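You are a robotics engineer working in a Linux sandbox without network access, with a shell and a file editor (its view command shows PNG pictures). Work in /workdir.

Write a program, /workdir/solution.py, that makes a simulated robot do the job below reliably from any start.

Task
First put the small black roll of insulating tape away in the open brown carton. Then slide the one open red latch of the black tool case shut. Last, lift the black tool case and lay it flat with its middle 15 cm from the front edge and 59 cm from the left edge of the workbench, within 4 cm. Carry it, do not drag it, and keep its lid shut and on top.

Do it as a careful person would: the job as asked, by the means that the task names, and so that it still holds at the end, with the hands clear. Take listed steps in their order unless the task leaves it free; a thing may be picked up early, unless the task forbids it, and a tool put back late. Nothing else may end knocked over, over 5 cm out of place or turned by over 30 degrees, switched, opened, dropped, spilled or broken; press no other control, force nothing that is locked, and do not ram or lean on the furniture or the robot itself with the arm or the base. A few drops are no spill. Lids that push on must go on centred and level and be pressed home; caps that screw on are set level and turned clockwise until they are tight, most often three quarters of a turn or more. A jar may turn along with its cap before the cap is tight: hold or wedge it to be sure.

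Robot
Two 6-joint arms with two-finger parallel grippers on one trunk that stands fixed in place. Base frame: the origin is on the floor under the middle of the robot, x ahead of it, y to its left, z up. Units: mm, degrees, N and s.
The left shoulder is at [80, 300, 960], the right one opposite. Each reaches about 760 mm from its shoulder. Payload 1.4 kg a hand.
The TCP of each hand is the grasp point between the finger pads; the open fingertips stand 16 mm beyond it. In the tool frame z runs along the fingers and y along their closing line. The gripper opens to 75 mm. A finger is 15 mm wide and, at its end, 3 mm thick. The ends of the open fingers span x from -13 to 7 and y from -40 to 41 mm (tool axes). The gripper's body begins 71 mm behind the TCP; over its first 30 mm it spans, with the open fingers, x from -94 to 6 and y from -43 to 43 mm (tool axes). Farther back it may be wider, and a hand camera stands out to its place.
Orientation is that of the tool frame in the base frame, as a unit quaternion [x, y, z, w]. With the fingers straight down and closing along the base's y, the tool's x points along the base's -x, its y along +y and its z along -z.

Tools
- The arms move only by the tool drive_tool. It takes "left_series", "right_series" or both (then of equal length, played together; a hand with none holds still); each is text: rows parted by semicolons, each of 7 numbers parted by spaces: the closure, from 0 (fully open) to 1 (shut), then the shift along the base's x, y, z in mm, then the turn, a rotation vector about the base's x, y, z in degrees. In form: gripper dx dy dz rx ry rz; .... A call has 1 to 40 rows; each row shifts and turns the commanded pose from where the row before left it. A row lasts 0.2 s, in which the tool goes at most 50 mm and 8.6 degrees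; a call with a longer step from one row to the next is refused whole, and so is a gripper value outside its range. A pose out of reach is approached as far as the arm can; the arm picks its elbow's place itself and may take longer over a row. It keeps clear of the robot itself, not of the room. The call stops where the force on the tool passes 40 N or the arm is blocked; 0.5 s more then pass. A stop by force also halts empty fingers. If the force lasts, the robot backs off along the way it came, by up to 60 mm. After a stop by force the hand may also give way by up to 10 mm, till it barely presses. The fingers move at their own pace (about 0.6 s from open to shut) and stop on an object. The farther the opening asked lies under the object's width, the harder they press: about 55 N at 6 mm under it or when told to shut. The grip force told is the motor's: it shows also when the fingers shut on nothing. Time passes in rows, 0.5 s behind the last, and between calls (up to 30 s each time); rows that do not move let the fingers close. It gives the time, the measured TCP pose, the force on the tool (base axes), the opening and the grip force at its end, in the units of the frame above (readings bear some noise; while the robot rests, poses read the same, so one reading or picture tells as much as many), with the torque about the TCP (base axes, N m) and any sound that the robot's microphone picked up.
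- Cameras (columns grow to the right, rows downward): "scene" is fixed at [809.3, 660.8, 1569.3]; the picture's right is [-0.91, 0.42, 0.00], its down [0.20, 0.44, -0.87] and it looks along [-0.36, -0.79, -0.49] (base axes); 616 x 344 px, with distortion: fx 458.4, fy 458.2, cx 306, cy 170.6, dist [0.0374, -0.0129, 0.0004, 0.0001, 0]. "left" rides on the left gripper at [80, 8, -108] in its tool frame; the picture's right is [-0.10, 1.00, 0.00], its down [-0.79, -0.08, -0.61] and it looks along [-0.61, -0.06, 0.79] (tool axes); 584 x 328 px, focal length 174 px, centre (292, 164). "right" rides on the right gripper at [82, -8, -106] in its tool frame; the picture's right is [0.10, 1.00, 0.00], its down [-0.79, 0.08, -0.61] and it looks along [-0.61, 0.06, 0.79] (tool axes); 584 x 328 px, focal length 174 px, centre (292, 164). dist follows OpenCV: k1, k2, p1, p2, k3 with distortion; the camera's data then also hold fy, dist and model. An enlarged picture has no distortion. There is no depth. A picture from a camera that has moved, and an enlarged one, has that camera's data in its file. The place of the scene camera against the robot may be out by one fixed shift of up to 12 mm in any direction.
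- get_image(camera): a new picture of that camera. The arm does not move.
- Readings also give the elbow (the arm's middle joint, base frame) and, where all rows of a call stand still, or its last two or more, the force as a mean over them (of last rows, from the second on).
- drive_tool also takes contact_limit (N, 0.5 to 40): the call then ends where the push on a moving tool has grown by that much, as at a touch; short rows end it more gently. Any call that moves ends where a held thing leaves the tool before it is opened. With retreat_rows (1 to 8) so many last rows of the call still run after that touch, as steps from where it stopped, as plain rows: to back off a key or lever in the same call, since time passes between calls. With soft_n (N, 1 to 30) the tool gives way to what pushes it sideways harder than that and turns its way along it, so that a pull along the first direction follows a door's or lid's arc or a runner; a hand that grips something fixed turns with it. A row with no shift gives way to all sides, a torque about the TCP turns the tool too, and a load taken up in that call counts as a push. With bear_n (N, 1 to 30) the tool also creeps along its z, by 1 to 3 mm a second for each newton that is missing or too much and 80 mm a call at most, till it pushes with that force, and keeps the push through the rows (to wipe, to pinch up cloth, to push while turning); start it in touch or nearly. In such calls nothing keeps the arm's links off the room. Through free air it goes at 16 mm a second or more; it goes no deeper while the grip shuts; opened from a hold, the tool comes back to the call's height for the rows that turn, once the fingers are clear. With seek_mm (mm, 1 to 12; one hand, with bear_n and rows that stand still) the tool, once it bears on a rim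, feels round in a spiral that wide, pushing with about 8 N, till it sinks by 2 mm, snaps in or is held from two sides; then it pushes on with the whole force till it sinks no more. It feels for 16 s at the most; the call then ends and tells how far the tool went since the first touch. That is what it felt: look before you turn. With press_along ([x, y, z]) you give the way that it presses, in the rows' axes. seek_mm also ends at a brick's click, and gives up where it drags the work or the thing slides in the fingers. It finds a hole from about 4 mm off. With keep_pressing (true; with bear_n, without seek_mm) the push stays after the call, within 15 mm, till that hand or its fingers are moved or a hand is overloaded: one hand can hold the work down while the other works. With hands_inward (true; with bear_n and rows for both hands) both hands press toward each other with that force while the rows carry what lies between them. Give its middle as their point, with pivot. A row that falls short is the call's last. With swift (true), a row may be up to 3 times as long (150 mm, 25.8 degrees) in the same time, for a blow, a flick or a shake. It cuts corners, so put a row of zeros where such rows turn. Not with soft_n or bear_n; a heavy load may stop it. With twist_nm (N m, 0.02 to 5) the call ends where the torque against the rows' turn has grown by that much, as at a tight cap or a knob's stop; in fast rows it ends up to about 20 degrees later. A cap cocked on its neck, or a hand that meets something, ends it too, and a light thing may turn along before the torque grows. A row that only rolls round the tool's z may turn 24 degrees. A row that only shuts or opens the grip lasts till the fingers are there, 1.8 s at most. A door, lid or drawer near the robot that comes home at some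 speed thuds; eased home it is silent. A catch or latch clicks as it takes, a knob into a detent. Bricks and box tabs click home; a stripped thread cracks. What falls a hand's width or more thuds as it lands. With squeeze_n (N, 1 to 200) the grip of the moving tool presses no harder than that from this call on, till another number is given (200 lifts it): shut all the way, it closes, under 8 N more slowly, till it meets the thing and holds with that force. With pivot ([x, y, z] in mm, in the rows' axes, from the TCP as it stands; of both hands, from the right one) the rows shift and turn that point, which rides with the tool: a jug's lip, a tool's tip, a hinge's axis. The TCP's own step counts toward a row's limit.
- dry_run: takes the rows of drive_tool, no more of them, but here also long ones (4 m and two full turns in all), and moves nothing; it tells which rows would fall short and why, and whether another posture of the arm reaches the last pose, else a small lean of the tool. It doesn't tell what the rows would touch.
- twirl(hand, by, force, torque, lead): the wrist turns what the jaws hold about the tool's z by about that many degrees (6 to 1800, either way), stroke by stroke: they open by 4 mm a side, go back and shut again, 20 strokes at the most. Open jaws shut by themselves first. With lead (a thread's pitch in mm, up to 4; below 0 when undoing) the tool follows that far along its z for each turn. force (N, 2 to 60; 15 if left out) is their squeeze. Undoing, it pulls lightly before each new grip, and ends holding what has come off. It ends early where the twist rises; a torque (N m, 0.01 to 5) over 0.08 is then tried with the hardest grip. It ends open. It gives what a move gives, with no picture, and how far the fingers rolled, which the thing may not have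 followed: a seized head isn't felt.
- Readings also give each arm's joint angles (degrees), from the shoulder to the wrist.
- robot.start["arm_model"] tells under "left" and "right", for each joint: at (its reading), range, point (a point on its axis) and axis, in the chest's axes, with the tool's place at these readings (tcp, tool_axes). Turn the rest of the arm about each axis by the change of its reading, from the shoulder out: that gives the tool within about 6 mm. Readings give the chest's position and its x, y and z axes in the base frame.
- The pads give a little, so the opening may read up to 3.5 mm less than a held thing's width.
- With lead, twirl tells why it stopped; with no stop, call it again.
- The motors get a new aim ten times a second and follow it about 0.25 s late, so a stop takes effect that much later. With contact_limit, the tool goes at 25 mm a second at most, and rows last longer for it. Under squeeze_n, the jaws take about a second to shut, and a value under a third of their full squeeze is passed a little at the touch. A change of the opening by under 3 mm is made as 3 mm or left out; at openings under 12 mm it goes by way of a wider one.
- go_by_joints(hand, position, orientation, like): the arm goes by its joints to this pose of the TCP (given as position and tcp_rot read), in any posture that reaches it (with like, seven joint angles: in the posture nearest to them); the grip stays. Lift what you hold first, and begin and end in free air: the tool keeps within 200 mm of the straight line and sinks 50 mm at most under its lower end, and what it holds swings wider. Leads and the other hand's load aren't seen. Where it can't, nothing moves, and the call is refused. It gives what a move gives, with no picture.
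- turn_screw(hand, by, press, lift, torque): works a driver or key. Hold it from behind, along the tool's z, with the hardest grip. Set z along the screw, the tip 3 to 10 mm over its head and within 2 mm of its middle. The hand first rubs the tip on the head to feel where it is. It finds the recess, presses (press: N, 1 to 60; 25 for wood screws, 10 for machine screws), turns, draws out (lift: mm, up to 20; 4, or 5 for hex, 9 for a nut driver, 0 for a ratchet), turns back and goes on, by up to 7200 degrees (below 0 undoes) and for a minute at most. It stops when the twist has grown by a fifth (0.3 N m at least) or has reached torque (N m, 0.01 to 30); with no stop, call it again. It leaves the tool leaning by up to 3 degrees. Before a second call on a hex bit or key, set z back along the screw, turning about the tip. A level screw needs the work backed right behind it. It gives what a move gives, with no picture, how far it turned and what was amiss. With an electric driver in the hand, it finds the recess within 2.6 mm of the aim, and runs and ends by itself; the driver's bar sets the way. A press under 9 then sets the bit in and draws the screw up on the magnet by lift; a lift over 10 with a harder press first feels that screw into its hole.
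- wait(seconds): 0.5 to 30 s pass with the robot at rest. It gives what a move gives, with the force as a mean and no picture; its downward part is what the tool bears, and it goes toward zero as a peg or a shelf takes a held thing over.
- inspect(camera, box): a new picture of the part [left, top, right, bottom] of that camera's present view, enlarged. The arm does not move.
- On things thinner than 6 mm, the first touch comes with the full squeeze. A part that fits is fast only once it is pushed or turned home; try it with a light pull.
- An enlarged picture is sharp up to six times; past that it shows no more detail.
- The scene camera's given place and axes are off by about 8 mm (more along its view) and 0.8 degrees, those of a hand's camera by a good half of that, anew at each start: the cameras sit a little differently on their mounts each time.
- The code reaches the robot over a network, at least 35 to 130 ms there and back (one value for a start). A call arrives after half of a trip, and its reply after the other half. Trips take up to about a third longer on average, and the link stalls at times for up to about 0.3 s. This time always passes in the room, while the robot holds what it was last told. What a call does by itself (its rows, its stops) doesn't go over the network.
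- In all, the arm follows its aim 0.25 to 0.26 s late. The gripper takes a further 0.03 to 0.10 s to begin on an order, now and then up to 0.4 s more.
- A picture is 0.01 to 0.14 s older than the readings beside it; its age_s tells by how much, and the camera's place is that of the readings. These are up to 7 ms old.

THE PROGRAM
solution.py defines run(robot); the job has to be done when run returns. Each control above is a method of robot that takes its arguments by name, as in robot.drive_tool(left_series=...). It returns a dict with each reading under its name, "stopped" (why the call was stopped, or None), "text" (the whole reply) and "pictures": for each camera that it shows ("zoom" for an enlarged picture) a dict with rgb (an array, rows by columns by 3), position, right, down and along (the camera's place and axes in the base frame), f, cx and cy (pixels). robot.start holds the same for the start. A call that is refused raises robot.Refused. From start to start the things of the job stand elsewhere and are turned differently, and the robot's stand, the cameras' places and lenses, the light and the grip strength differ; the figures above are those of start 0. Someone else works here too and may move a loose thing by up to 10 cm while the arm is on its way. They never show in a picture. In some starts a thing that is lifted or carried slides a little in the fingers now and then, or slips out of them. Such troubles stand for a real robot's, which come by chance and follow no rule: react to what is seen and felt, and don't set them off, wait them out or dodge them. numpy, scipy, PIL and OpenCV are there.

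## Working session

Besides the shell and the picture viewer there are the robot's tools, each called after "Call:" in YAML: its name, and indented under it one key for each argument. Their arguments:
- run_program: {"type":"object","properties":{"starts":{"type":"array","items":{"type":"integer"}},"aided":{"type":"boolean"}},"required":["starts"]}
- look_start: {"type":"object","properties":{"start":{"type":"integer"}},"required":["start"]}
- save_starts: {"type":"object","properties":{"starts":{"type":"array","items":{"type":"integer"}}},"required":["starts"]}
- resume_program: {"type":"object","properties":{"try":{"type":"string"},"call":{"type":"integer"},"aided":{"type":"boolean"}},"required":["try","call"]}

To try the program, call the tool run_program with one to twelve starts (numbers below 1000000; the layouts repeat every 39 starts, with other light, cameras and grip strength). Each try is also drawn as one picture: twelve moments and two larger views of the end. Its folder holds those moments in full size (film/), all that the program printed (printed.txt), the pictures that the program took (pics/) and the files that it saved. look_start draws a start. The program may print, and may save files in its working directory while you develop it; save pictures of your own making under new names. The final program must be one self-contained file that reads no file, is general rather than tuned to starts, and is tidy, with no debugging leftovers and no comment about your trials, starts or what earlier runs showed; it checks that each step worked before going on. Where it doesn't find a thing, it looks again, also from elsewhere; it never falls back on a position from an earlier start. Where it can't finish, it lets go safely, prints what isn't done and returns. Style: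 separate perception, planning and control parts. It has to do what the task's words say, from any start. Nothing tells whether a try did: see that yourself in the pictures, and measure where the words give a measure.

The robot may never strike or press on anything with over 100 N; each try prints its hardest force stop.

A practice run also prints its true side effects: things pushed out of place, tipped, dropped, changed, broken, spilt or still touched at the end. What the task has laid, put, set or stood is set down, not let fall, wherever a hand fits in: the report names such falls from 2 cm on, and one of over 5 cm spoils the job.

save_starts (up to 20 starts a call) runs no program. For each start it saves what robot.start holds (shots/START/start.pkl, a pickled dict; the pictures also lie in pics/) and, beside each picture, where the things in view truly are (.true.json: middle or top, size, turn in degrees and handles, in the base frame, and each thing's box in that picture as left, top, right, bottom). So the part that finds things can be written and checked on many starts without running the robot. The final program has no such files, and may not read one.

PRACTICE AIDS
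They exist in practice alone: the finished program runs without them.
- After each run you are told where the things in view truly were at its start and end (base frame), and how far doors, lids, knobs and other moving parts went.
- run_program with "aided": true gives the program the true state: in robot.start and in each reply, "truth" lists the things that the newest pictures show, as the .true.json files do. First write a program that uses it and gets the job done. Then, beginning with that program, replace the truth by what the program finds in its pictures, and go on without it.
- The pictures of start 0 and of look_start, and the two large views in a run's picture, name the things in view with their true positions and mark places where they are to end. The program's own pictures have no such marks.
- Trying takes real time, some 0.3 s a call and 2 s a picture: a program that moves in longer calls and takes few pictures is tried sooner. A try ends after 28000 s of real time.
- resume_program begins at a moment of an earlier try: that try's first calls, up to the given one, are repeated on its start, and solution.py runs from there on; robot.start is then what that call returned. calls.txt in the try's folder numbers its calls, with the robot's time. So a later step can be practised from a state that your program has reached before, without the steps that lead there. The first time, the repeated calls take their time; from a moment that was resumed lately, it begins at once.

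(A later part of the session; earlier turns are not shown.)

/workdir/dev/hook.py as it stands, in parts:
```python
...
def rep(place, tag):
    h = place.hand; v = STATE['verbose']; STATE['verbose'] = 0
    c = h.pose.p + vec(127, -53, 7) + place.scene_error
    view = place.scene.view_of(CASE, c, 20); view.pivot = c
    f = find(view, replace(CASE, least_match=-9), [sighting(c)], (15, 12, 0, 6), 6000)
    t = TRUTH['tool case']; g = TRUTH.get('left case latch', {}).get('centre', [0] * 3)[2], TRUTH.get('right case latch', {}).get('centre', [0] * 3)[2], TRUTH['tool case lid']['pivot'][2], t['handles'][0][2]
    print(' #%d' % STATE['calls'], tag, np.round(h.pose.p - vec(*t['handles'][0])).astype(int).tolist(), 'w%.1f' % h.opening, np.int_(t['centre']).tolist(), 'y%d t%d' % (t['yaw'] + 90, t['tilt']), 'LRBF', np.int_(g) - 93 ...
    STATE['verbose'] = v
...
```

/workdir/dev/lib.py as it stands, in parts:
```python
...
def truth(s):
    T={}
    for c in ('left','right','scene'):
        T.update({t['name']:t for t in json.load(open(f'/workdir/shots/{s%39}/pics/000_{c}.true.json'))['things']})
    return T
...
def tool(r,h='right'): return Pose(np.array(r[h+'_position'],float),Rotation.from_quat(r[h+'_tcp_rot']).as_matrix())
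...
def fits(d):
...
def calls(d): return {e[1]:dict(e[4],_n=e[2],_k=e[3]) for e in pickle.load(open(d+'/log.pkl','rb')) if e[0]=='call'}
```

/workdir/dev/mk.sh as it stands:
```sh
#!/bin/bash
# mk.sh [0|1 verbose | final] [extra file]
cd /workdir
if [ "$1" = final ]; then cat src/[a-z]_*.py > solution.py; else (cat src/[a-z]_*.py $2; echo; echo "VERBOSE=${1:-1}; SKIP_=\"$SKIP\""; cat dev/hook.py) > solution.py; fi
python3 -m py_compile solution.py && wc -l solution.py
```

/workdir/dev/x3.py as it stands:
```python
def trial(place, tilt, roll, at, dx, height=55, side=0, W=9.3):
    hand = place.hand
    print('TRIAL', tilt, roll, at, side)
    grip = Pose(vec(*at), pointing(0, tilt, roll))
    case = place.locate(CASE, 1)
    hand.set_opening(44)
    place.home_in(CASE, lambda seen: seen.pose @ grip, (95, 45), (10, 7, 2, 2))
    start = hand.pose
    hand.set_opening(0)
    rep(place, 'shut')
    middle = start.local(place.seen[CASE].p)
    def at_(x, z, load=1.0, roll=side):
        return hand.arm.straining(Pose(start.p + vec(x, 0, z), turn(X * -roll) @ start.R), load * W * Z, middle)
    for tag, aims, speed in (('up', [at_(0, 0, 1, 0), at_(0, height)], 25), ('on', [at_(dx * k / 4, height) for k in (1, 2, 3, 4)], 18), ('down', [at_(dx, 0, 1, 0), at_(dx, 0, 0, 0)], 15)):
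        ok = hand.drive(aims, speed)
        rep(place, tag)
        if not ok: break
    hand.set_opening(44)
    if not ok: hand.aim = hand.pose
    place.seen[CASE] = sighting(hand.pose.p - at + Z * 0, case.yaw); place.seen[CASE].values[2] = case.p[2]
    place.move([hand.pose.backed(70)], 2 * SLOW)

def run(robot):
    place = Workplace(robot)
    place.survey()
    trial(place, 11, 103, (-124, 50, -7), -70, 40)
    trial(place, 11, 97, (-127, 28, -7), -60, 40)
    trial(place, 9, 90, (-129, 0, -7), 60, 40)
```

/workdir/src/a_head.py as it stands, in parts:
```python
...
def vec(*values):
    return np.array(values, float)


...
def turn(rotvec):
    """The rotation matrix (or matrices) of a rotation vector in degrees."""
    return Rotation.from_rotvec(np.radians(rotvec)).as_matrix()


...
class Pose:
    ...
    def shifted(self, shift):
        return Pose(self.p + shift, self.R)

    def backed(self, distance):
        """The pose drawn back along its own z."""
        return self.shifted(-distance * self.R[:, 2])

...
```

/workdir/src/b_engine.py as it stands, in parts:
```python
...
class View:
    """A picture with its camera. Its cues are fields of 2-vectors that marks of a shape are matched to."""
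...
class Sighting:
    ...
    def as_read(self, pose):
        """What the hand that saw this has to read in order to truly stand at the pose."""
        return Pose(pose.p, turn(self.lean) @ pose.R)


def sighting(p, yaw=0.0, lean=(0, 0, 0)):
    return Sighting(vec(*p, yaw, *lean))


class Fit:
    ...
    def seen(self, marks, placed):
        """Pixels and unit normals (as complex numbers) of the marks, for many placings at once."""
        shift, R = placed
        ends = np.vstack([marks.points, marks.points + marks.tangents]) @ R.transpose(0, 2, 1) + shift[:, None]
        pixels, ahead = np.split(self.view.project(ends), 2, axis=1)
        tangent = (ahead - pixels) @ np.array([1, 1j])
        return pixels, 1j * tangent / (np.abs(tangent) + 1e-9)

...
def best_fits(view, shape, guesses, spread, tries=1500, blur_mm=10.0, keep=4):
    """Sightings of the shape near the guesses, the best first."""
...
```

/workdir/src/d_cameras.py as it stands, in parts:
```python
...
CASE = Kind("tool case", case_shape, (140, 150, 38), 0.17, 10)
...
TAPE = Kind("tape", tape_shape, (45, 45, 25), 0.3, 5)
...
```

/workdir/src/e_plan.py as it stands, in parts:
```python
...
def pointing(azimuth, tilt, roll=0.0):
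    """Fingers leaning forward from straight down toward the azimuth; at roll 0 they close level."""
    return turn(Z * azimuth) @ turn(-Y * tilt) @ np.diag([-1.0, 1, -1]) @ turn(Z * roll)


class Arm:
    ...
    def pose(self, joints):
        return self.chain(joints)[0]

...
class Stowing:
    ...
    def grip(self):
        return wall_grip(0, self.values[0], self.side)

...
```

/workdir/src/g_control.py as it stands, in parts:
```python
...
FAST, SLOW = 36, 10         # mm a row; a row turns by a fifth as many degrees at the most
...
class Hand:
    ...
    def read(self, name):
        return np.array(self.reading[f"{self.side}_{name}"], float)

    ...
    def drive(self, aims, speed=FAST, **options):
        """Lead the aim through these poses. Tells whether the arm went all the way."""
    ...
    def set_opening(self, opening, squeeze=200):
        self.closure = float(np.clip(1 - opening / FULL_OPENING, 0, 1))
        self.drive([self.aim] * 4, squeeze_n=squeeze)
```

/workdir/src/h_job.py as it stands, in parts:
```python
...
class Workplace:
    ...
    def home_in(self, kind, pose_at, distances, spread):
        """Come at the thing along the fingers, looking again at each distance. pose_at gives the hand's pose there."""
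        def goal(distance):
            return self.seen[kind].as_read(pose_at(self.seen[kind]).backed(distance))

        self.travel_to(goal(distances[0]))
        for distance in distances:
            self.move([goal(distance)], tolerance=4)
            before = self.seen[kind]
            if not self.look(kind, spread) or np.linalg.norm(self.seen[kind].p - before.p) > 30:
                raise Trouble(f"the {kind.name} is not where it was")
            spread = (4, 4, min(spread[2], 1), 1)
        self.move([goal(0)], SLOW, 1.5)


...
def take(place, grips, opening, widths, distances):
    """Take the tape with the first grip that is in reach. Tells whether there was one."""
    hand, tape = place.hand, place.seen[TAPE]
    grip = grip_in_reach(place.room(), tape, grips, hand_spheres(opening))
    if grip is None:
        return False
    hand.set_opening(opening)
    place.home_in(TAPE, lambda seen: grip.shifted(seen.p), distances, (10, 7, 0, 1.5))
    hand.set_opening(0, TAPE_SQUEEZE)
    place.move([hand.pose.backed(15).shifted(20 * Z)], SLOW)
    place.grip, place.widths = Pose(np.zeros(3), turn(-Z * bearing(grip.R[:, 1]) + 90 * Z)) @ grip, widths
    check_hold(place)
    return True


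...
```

View /workdir/pics/a.png

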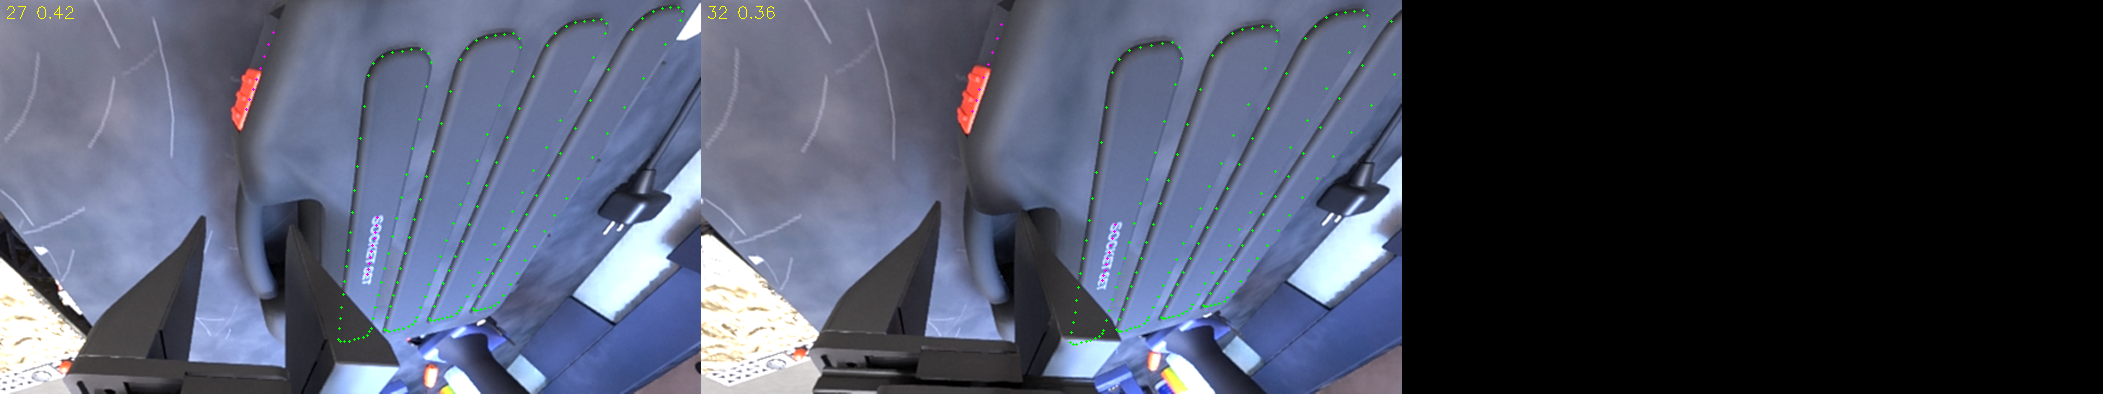

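```bash
cd /workdir; python3 - <<'E'
s=open('src/h_job.py').read()
s=s.replace('''        """Come at the thing along the fingers, looking again at each distance. pose_at gives the hand's pose there."""
        def goal(distance):
            return self.seen[kind].as_read(pose_at(self.seen[kind]).backed(distance))
''','''        """Come at the thing, looking again at each distance. pose_at gives the hand's pose for a sighting there."""
        def goal(distance):
            return self.seen[kind].as_read(pose_at(self.seen[kind], distance))
''')
s=s.replace("place.home_in(TAPE, lambda seen: grip.shifted(seen.p), distances","place.home_in(TAPE, lambda seen, distance: grip.shifted(seen.p).backed(distance), distances")
open('src/h_job.py','w').write(s)
s=open('dev/x3.py').read()
s=s[:s.index("    trial(place, 11")]+"""    trial(place, 10, 90, (-129, 0, -7), -60, 35)
    trial(place, 10, 97, (-127, 25, -7), -60, 40)
    trial(place, 10, 100, (-125, 40, -7), 60, 40)
"""
s=s.replace("lambda seen: seen.pose @ grip, (95, 45)","lambda seen, d: seen.pose @ Pose(grip.p + d * vec(-0.15, 0, 1), pointing(0, tilt + 0.16 * d, roll)), (90, 55)")
open('dev/x3.py','w').write(s)
E
dev/mk.sh 0 dev/x3.py
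```

```text
1452 solution.py
```

Call:
resume_program:
  try: "runs/023_start39"
  call: 90
  aided: true

```text
start 39: the program ran to its end; ended at 302 s after 86 calls; force stops 0; side effects: none; picture: runs/028_start39/film.png
truly, at the start (base frame, mm): insulating tape roll middle [670.0, -420.0, 984.0], turned -90.0 degrees; small carton middle [441.0, 16.0, 934.0], turned -178.0 degrees; left case latch middle [561.0, -258.0, 938.0], slid to 26.0 (shut 0.0, open 26.0); tool case middle [663.0, -385.0, 919.0], turned -90.0 degrees; workbench top top [680.0, -660.0, 900.0], turned -90.0 degrees; cable scrap middle [622.0, 471.0, 904.0], turned -50.0 degrees; side carton flap middle [394.0, 15.0, 986.0], turned to 0.0 degrees (shut -130.0, open 80.0); back carton flap middle [443.0, -48.0, 1001.0], turned to -0.0 degrees (shut -100.0, open 104.0); right case latch middle [548.0, -489.0, 938.0], slid to 0.0 (shut 0.0, open 26.0); cable scrap middle [683.0, 490.0, 904.0], turned -90.0 degrees; tool case lid middle [665.0, -385.0, 962.0], turned to -0.0 degrees (shut 0.0, open 175.0); wired control panel middle [696.0, -83.0, 922.0], turned -90.0 degrees; flux pen middle [641.0, -601.0, 910.0], turned 138.0 degrees
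truly, at the end (base frame, mm): insulating tape roll middle [445.0, 35.0, 932.0], turned -83.0 degrees; small carton middle [441.0, 16.0, 934.0], turned -178.0 degrees; left case latch middle [519.0, -299.0, 938.0], slid to 0.0 (shut 0.0, open 26.0); tool case middle [621.0, -416.0, 919.0], turned -97.0 degrees; tool case lid middle [622.0, -416.0, 962.0], turned to -0.0 degrees (shut 0.0, open 175.0); side carton flap middle [394.0, 15.0, 986.0], turned to 0.0 degrees (shut -130.0, open 80.0); back carton flap middle [443.0, -48.0, 1001.0], turned to -0.0 degrees (shut -100.0, open 104.0); wired control panel middle [696.0, -83.0, 922.0], turned -90.0 degrees; cable scrap middle [622.0, 471.0, 904.0], turned -50.0 degrees; left battery release tab middle [805.0, -561.0, 927.0], slid to -0.0 (shut 0.0, open 3.0); cordless drill middle [800.0, -597.0, 1040.0], turned -123.0 degrees; drill battery middle [788.0, -597.0, 922.0], turned -123.0 degrees; drill trigger middle [808.0, -610.0, 1055.0], slid to -0.0 (shut 0.0, open 8.0); terminal block middle [900.0, -279.0, 907.0], turned -72.0 degrees; lamp lower arm middle [830.0, -117.0, 1137.0], turned to -0.0 degrees (shut -3.0, open 45.0)
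truly, parts that move: left case latch slides from 0 (shut) to 26 (open) mm: 26 at the start, -0 to 26 on the way, 0 at the end; side carton flap turns from -130 (shut) to 80 (open) degrees: 0 at the start, 0 to 0 on the way, 0 at the end; back carton flap turns from -100 (shut) to 104 (open) degrees: -0 at the start, -0 to -0 on the way, -0 at the end; right case latch slides from 0 (shut) to 26 (open) mm: 0 at the start, 0 to 0 on the way, 0 at the end; tool case lid turns from 0 (shut) to 175 (open) degrees: -0 at the start, -0 to 0.2 on the way, -0 at the end; lamp upper arm turns from -30 (shut) to 50 (open) degrees: -0 at the start, -0 to -0 on the way, -0 at the end; drill trigger slides from 0 (shut) to 8 (open) mm: -0 at the start, -0 to -0 on the way, -0 at the end; magnifier lamp head turns from -40 (shut) to 40 (open) degrees: -0 at the start, -0 to -0 on the way, -0 at the end
TRIAL 10 90 (-129, 0, -7) 0
 #34 shut [5, 2, -11] w21.6 [665, -386, 919] y0 t0 LRBF [0 0 0 0] seen m0.44 [-4, 1, -1] lag [0.6, 0.1]
 #36 up [7, 3, -7] w23.3 [660, -384, 938] y-1 t10 LRBF [38  0 -5 40] seen m0.42 [-3, 11, -2] lag [-3.9, -2.7]
 #38 on [6, 4, -7] w23.3 [608, -392, 938] y-2 t10 LRBF [38  0 -5 40] seen m0.47 [-1, 11, -2] lag [-5.0, -2.8]
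 #40 down [5, 3, -10] w22.6 [613, -394, 924] y-2 t3 LRBF [11  0 -1 11] seen m0.48 [-1, 3, -2] lag [2.6, 1.1]
TRIAL 10 97 (-127, 25, -7) 0
 #54 shut [8, 25, -13] w21.1 [612, -395, 919] y-4 t0 LRBF [0 0 0 0] seen m0.49 [-1, 1, -4] lag [-0.2, 0.3]
 #56 up [10, 24, -11] w22.8 [610, -396, 941] y-4 t10 LRBF [44  0 -2 44] seen m0.47 [0, 11, -4] lag [-5.5, -2.4]
 #58 on [11, 25, -12] w22.8 [552, -399, 943] y-5 t11 LRBF [48  0 -2 48] seen m0.47 [1, 12, -5] lag [-6.0, -2.4]
 #60 down [10, 25, -13] w22.1 [561, -404, 924] y-5 t3 LRBF [11  0 -1 11] seen m0.48 [-1, 3, -5] lag [2.9, -0.1]
TRIAL 10 100 (-125, 40, -7) 0
 #77 shut [15, 41, -16] w20.9 [560, -404, 919] y-5 t0 LRBF [0 0 0 0] seen m0.48 [-1, 1, -5] lag [-0.1, 0.0]
 #79 up [17, 41, -14] w22.3 [554, -403, 939] y-5 t9 LRBF [40  0 -1 39] seen m0.48 [1, 10, -5] lag [-6.7, -1.5]
 #81 on [18, 42, -16] w22.6 [603, -410, 947] y-7 t13 LRBF [57  0 -1 56] seen m0.42 [2, 13, -7] lag [-8.4, -1.5]
 #83 down [17, 41, -19] w21.6 [622, -416, 926] y-7 t4 LRBF [14  0 -2 15] seen m0.50 [-1, 4, -7] lag [2.2, -1.1]
```

```bash
cd /workdir; python3 - <<'E'
s=open('dev/x3.py').read()
s=s[:s.index("    trial(place, 10, 90")]+"""    trial(place, 12, 104, (-125, 42, -15), -60, 40)
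    trial(place, 12, 112, (-126, 45, -15), -50, 40)
    trial(place, 12, 104, (-125, 42, -6), 60, 40)
"""
s=s.replace("""    start = hand.pose
    hand.set_opening(0)
""","""    before = hand.pose.p
    hand.drive([hand.aim.shifted(22 * place.seen[CASE].pose.R[:, 1])], SLOW)
    print('slid', hand.pose.p - before, hand.read('ft_force'))
    start = hand.pose
    hand.set_opening(0)
""")
open('dev/x3.py','w').write(s)
s=open('dev/hook.py').read()
s=s.replace("np.round(h.pose.p - vec(*t['handles'][0])).astype(int).tolist()","np.round((h.pose.p - vec(*t['handles'][0])) @ turn(Z * (t['yaw'] + 90))).astype(int).tolist(), 'h%.0f' % np.degrees(np.arccos(-h.pose.R[2, 2]))")
s=s.replace("[sighting(c)], (15, 12, 0, 6), 6000)","[sighting(c, place.seen[CASE].yaw)], (20, 14, 0, 6), 6000)")
open('dev/hook.py','w').write(s)
E
dev/mk.sh 0 dev/x3.py
```

```text
1455 solution.py
```

Call:
resume_program:
  try: "runs/023_start39"
  call: 90
  aided: true

```text
start 39: the program ran to its end; ended at 310 s after 89 calls; force stops 1, the hardest at 40 N; side effects: none; picture: runs/029_start39/film.png
truly, at the start (base frame, mm): insulating tape roll middle [670.0, -420.0, 984.0], turned -90.0 degrees; small carton middle [441.0, 16.0, 934.0], turned -178.0 degrees; left case latch middle [561.0, -258.0, 938.0], slid to 26.0 (shut 0.0, open 26.0); tool case middle [663.0, -385.0, 919.0], turned -90.0 degrees; workbench top top [680.0, -660.0, 900.0], turned -90.0 degrees; cable scrap middle [622.0, 471.0, 904.0], turned -50.0 degrees; side carton flap middle [394.0, 15.0, 986.0], turned to 0.0 degrees (shut -130.0, open 80.0); back carton flap middle [443.0, -48.0, 1001.0], turned to -0.0 degrees (shut -100.0, open 104.0); right case latch middle [548.0, -489.0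, 938.0], slid to 0.0 (shut 0.0, open 26.0); cable scrap middle [683.0, 490.0, 904.0], turned -90.0 degrees; tool case lid middle [665.0, -385.0, 962.0], turned to -0.0 degrees (shut 0.0, open 175.0); wired control panel middle [696.0, -83.0, 922.0], turned -90.0 degrees; flux pen middle [641.0, -601.0, 910.0], turned 138.0 degrees
truly, at the end (base frame, mm): insulating tape roll middle [445.0, 35.0, 932.0], turned -83.0 degrees; small carton middle [441.0, 16.0, 934.0], turned -178.0 degrees; left case latch middle [484.0, -258.0, 933.0], slid to 0.0 (shut 0.0, open 26.0); tool case middle [565.0, -392.0, 924.0], turned -107.0 degrees; tool case lid middle [563.0, -391.0, 967.0], turned to -0.0 degrees (shut 0.0, open 175.0); back carton flap middle [443.0, -48.0, 1001.0], turned to -0.0 degrees (shut -100.0, open 104.0); side carton flap middle [394.0, 15.0, 986.0], turned to 0.0 degrees (shut -130.0, open 80.0); wired control panel middle [696.0, -83.0, 922.0], turned -90.0 degrees; cable scrap middle [622.0, 471.0, 904.0], turned -50.0 degrees; left battery release tab middle [805.0, -561.0, 927.0], slid to -0.0 (shut 0.0, open 3.0); cordless drill middle [800.0, -597.0, 1040.0], turned -122.0 degrees; lamp lower arm middle [830.0, -117.0, 1137.0], turned to -0.0 degrees (shut -3.0, open 45.0); drill battery middle [788.0, -597.0, 922.0], turned -122.0 degrees; ball bearing middle [680.0, -686.0, 905.0], turned -90.0 degrees
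truly, parts that move: left case latch slides from 0 (shut) to 26 (open) mm: 26 at the start, -0 to 26 on the way, 0 at the end; side carton flap turns from -130 (shut) to 80 (open) degrees: 0 at the start, 0 to 0 on the way, 0 at the end; back carton flap turns from -100 (shut) to 104 (open) degrees: -0 at the start, -0 to -0 on the way, -0 at the end; right case latch slides from 0 (shut) to 26 (open) mm: 0 at the start, 0 to 0 on the way, 0 at the end; tool case lid turns from 0 (shut) to 175 (open) degrees: -0 at the start, -0 to -0 on the way, -0 at the end; lamp upper arm turns from -30 (shut) to 50 (open) degrees: -0 at the start, -0 to -0 on the way, -0 at the end; drill trigger slides from 0 (shut) to 8 (open) mm: -0 at the start, -0 to -0 on the way, -0 at the end; magnifier lamp head turns from -40 (shut) to 40 (open) degrees: -0 at the start, -0 to -0 on the way, -0 at the end
TRIAL 12 104 (-125, 42, -15) 0
slid [ 0.3  2.4 -0.2] [ 2.4 -6.4  7.1]
 #31 stopped in row 1 (right hand): the force on the tool passed its limit  [0.8, -1.4, 0.3]
 #32 shut [12, 46, -17] h10 w21.1 [661, -382, 928] y-2 t6 LRBF [-2  0 22 -4] seen m0.47 [-1, -5, -2] lag [-0.0, 0.0]
 #34 up [14, 44, -13] h9 w20.9 [654, -382, 965] y-3 t5 LRBF [39  0 56 36] seen m0.46 [0, -4, -2] lag [-9.0, -0.4]
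 #36 on [14, 45, -14] h8 w20.9 [593, -388, 956] y-4 t4 LRBF [33  0 45 30] seen m0.47 [0, -3, -4] lag [-9.5, -0.7]
 #38 down [12, 44, -17] h8 w20.9 [589, -386, 923] y-3 t4 LRBF [-3  0 12 -4] seen m0.50 [-1, -3, -2] lag [-2.4, -0.6]
TRIAL 12 112 (-126, 45, -15) 0
slid [ 0.   2.6 -0.4] [-1.8 -5.9  7.3]
 #56 shut [12, 48, -16] h10 w21.8 [571, -402, 924] y-19 t5 LRBF [-5  0 18 -6] seen m0.35 [5, -9, -10] lag [-0.5, -2.0]
 #58 up [14, 47, -12] h9 w21.6 [573, -400, 951] y-16 t5 LRBF [25  0 42 22] seen m0.41 [1, -5, -12] lag [-8.2, 1.4]
 #60 on [15, 47, -12] h9 w21.4 [525, -400, 959] y-16 t5 LRBF [34  0 51 30] seen m0.40 [2, -5, -11] lag [-9.6, 1.3]
 #62 down [13, 46, -15] h8 w20.9 [517, -395, 925] y-14 t6 LRBF [-6  0 20 -7] seen m0.45 [-4, -4, -12] lag [-2.6, 0.7]
TRIAL 12 104 (-125, 42, -6) 0
slid [ 1.9  7.6 -1.4] [-5.2 -3.6  0. ]
 #80 shut [11, 49, -12] h8 w21.1 [510, -395, 924] y-19 t5 LRBF [-4  0 16 -5] seen m0.40 [1, -6, -6] lag [-1.3, -1.1]
 #82 up [14, 47, -10] h9 w21.1 [513, -391, 957] y-17 t5 LRBF [30  0 49 28] seen m0.45 [-2, -4, -7] lag [-7.6, 1.9]
 #84 on [13, 48, -10] h9 w21.1 [569, -393, 968] y-17 t5 LRBF [40  0 61 37] seen m0.45 [-2, -4, -7] lag [-8.5, 2.3]
 #86 down [12, 47, -12] h7 w20.9 [565, -392, 924] y-17 t5 LRBF [-4  0 16 -5] seen m0.48 [-2, -4, -7] lag [-2.5, 0.6]
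 #87 out of reach [-1.9, 0.4, 0.0]
```

```bash
cd /workdir; cat > dev/t29.py <<'E'
exec(open('/workdir/dev/lib.py').read())
for d in ('023_start39','020_start45','019_start42','019_start40'):
    C=calls('/workdir/runs/'+d); s=int(d.split('start')[1]); aim=None; out=[]
    for i,c in C.items():
        if 'right_series' not in c['_k']: continue
        rows=np.array([r.split() for r in c['_k']['right_series'].split(';')],float)
        if aim is None: aim=tool(c).p; continue
        aim=aim+rows[:,1:4].sum(0)
        if c['stopped'] or any('out of reach' in k for k in c): aim=tool(c).p
        out.append(int(np.linalg.norm(aim-tool(c).p)))
    print(d,out)
E
python3 dev/t29.py
cat > dev/t30.py <<'E'
exec(open('/workdir/dev/lib.py').read())
import sys
def views():
    for s in range(int(sys.argv[1]),40,2):
        yield s,View(start(s)['pictures']['scene']),vec(*truth(s)['tool case']['centre'])
    if sys.argv[1]=='0':
        f=fits('/workdir/runs/023_start41')[1]; yield 41,f['view'],vec(*f['truth']['centre'])
for s,v,c in views():
    corner=c+vec(-313,585,-19)+np.random.default_rng(s).normal(0,4,3); t=time.time()
    guesses=[sighting(corner+vec(x,y,38)) for x in (190,280,370) for y in range(-850,-300,90)]
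    r=best_fits(v,case_shape,guesses,(35,35,3,12,.3,.3,.3),1200,10,10)
    good=[np.linalg.norm((f.p-c)[:2])<45 for f in r]
    print(s,(r[0].p-c).round().tolist(),'%.2f'%r[0].match,'next wrong %.2f'%max([f.match for f,g in zip(r,good) if not g]+[0]),'%.0fs'%(time.time()-t),'' if good[0] else 'BAD',flush=True)
E
export OMP_NUM_THREADS=1; (python3 dev/t30.py 0 > /tmp/a0 &  python3 dev/t30.py 1 > /tmp/a1; wait); paste /tmp/a0 /tmp/a1
```

```text
023_start39 [6, 11, 1, 2, 2, 14, 12, 4, 0, 1, 12, 13, 14, 14, 7, 7, 3, 5, 9, 11, 12, 2, 2, 7, 6, 4, 4, 10, 9, 11, 10, 8, 1, 2, 9, 5, 8, 10, 11, 6, 1, 1, 1, 3, 4, 4, 5, 10, 12, 12, 9, 9, 10, 8, 19, 3, 2, 7, 4, 2, 2, 3, 3, 10, 10, 11, 11]
020_start45 [5, 3, 3, 2, 8, 8, 5, 5, 33, 2, 5, 7, 2, 2, 2, 2, 1, 1, 11, 5, 0, 3, 10, 11, 0, 0, 0, 0, 24, 54, 85, 94, 95, 92, 92, 89, 88, 95, 96, 96, 71, 34, 31, 0, 7, 50, 74, 79]
019_start42 [7, 7, 1, 1, 4, 4, 4, 4, 4, 7, 10, 13, 17, 16, 12, 5]
019_start40 [2, 4, 3, 2, 3, 3, 3, 3, 4, 7, 11, 13, 21, 19, 21, 3]
0 [-11.0, 0.0, 19.0] 0.37 next wrong 0.24 7s 	1 [-14.0, -14.0, 18.0] 0.40 next wrong 0.26 7s 
2 [-8.0, -33.0, 17.0] 0.43 next wrong 0.26 6s 	3 [23.0, 10.0, 20.0] 0.37 next wrong 0.19 7s 
4 [-9.0, -18.0, 24.0] 0.43 next wrong 0.23 6s 	5 [2.0, -2.0, 16.0] 0.30 next wrong 0.16 8s 
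6 [30.0, -6.0, 7.0] 0.40 next wrong 0.22 6s 	7 [-20.0, -10.0, 17.0] 0.32 next wrong 0.25 7s 
8 [11.0, -34.0, 12.0] 0.45 next wrong 0.27 6s 	9 [15.0, 0.0, 11.0] 0.32 next wrong 0.19 7s 
10 [12.0, 8.0, 16.0] 0.24 next wrong 0.19 8s 	11 [-5.0, -20.0, 24.0] 0.24 next wrong 0.16 7s 
12 [8.0, 13.0, 20.0] 0.26 next wrong 0.18 8s 	13 [3.0, -5.0, 22.0] 0.23 next wrong 0.16 7s 
14 [30.0, -37.0, 13.0] 0.43 next wrong 0.43 6s BAD	15 [12.0, -3.0, 19.0] 0.29 next wrong 0.20 6s 
16 [-10.0, -12.0, 22.0] 0.33 next wrong 0.21 6s 	17 [3.0, -4.0, 15.0] 0.41 next wrong 0.18 6s 
18 [18.0, -2.0, 21.0] 0.22 next wrong 0.17 8s 	19 [18.0, -31.0, 19.0] 0.39 next wrong 0.17 6s 
20 [62.0, 342.0, 24.0] 0.23 next wrong 0.23 7s BAD	21 [2.0, -10.0, 12.0] 0.27 next wrong 0.15 6s 
22 [8.0, -21.0, 12.0] 0.42 next wrong 0.18 6s 	23 [12.0, -9.0, 17.0] 0.33 next wrong 0.12 7s 
24 [-18.0, 0.0, 12.0] 0.42 next wrong 0.28 7s 	25 [9.0, 16.0, 16.0] 0.31 next wrong 0.18 7s 
26 [5.0, -4.0, 22.0] 0.31 next wrong 0.18 6s 	27 [-35.0, -13.0, 22.0] 0.38 next wrong 0.23 7s 
28 [-21.0, -15.0, 16.0] 0.41 next wrong 0.26 6s 	29 [10.0, -11.0, 18.0] 0.24 next wrong 0.19 7s 
30 [-9.0, -10.0, 15.0] 0.42 next wrong 0.23 8s 	31 [-7.0, 27.0, 20.0] 0.24 next wrong 0.21 7s 
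32 [14.0, 2.0, 17.0] 0.37 next wrong 0.19 8s 	33 [12.0, 31.0, 20.0] 0.34 next wrong 0.20 7s 
34 [10.0, 8.0, 28.0] 0.32 next wrong 0.21 8s 	35 [8.0, -43.0, 23.0] 0.40 next wrong 0.25 7s 
36 [-6.0, 32.0, 20.0] 0.25 next wrong 0.17 6s 	37 [17.0, -5.0, 15.0] 0.40 next wrong 0.18 6s 
38 [-8.0, 5.0, 20.0] 0.29 next wrong 0.20 7s 	39 [0.0, -19.0, 20.0] 0.35 next wrong 0.21 6s 
41 [103.0, 240.0, 19.0] 0.18 next wrong 0.18 6s BAD	
```

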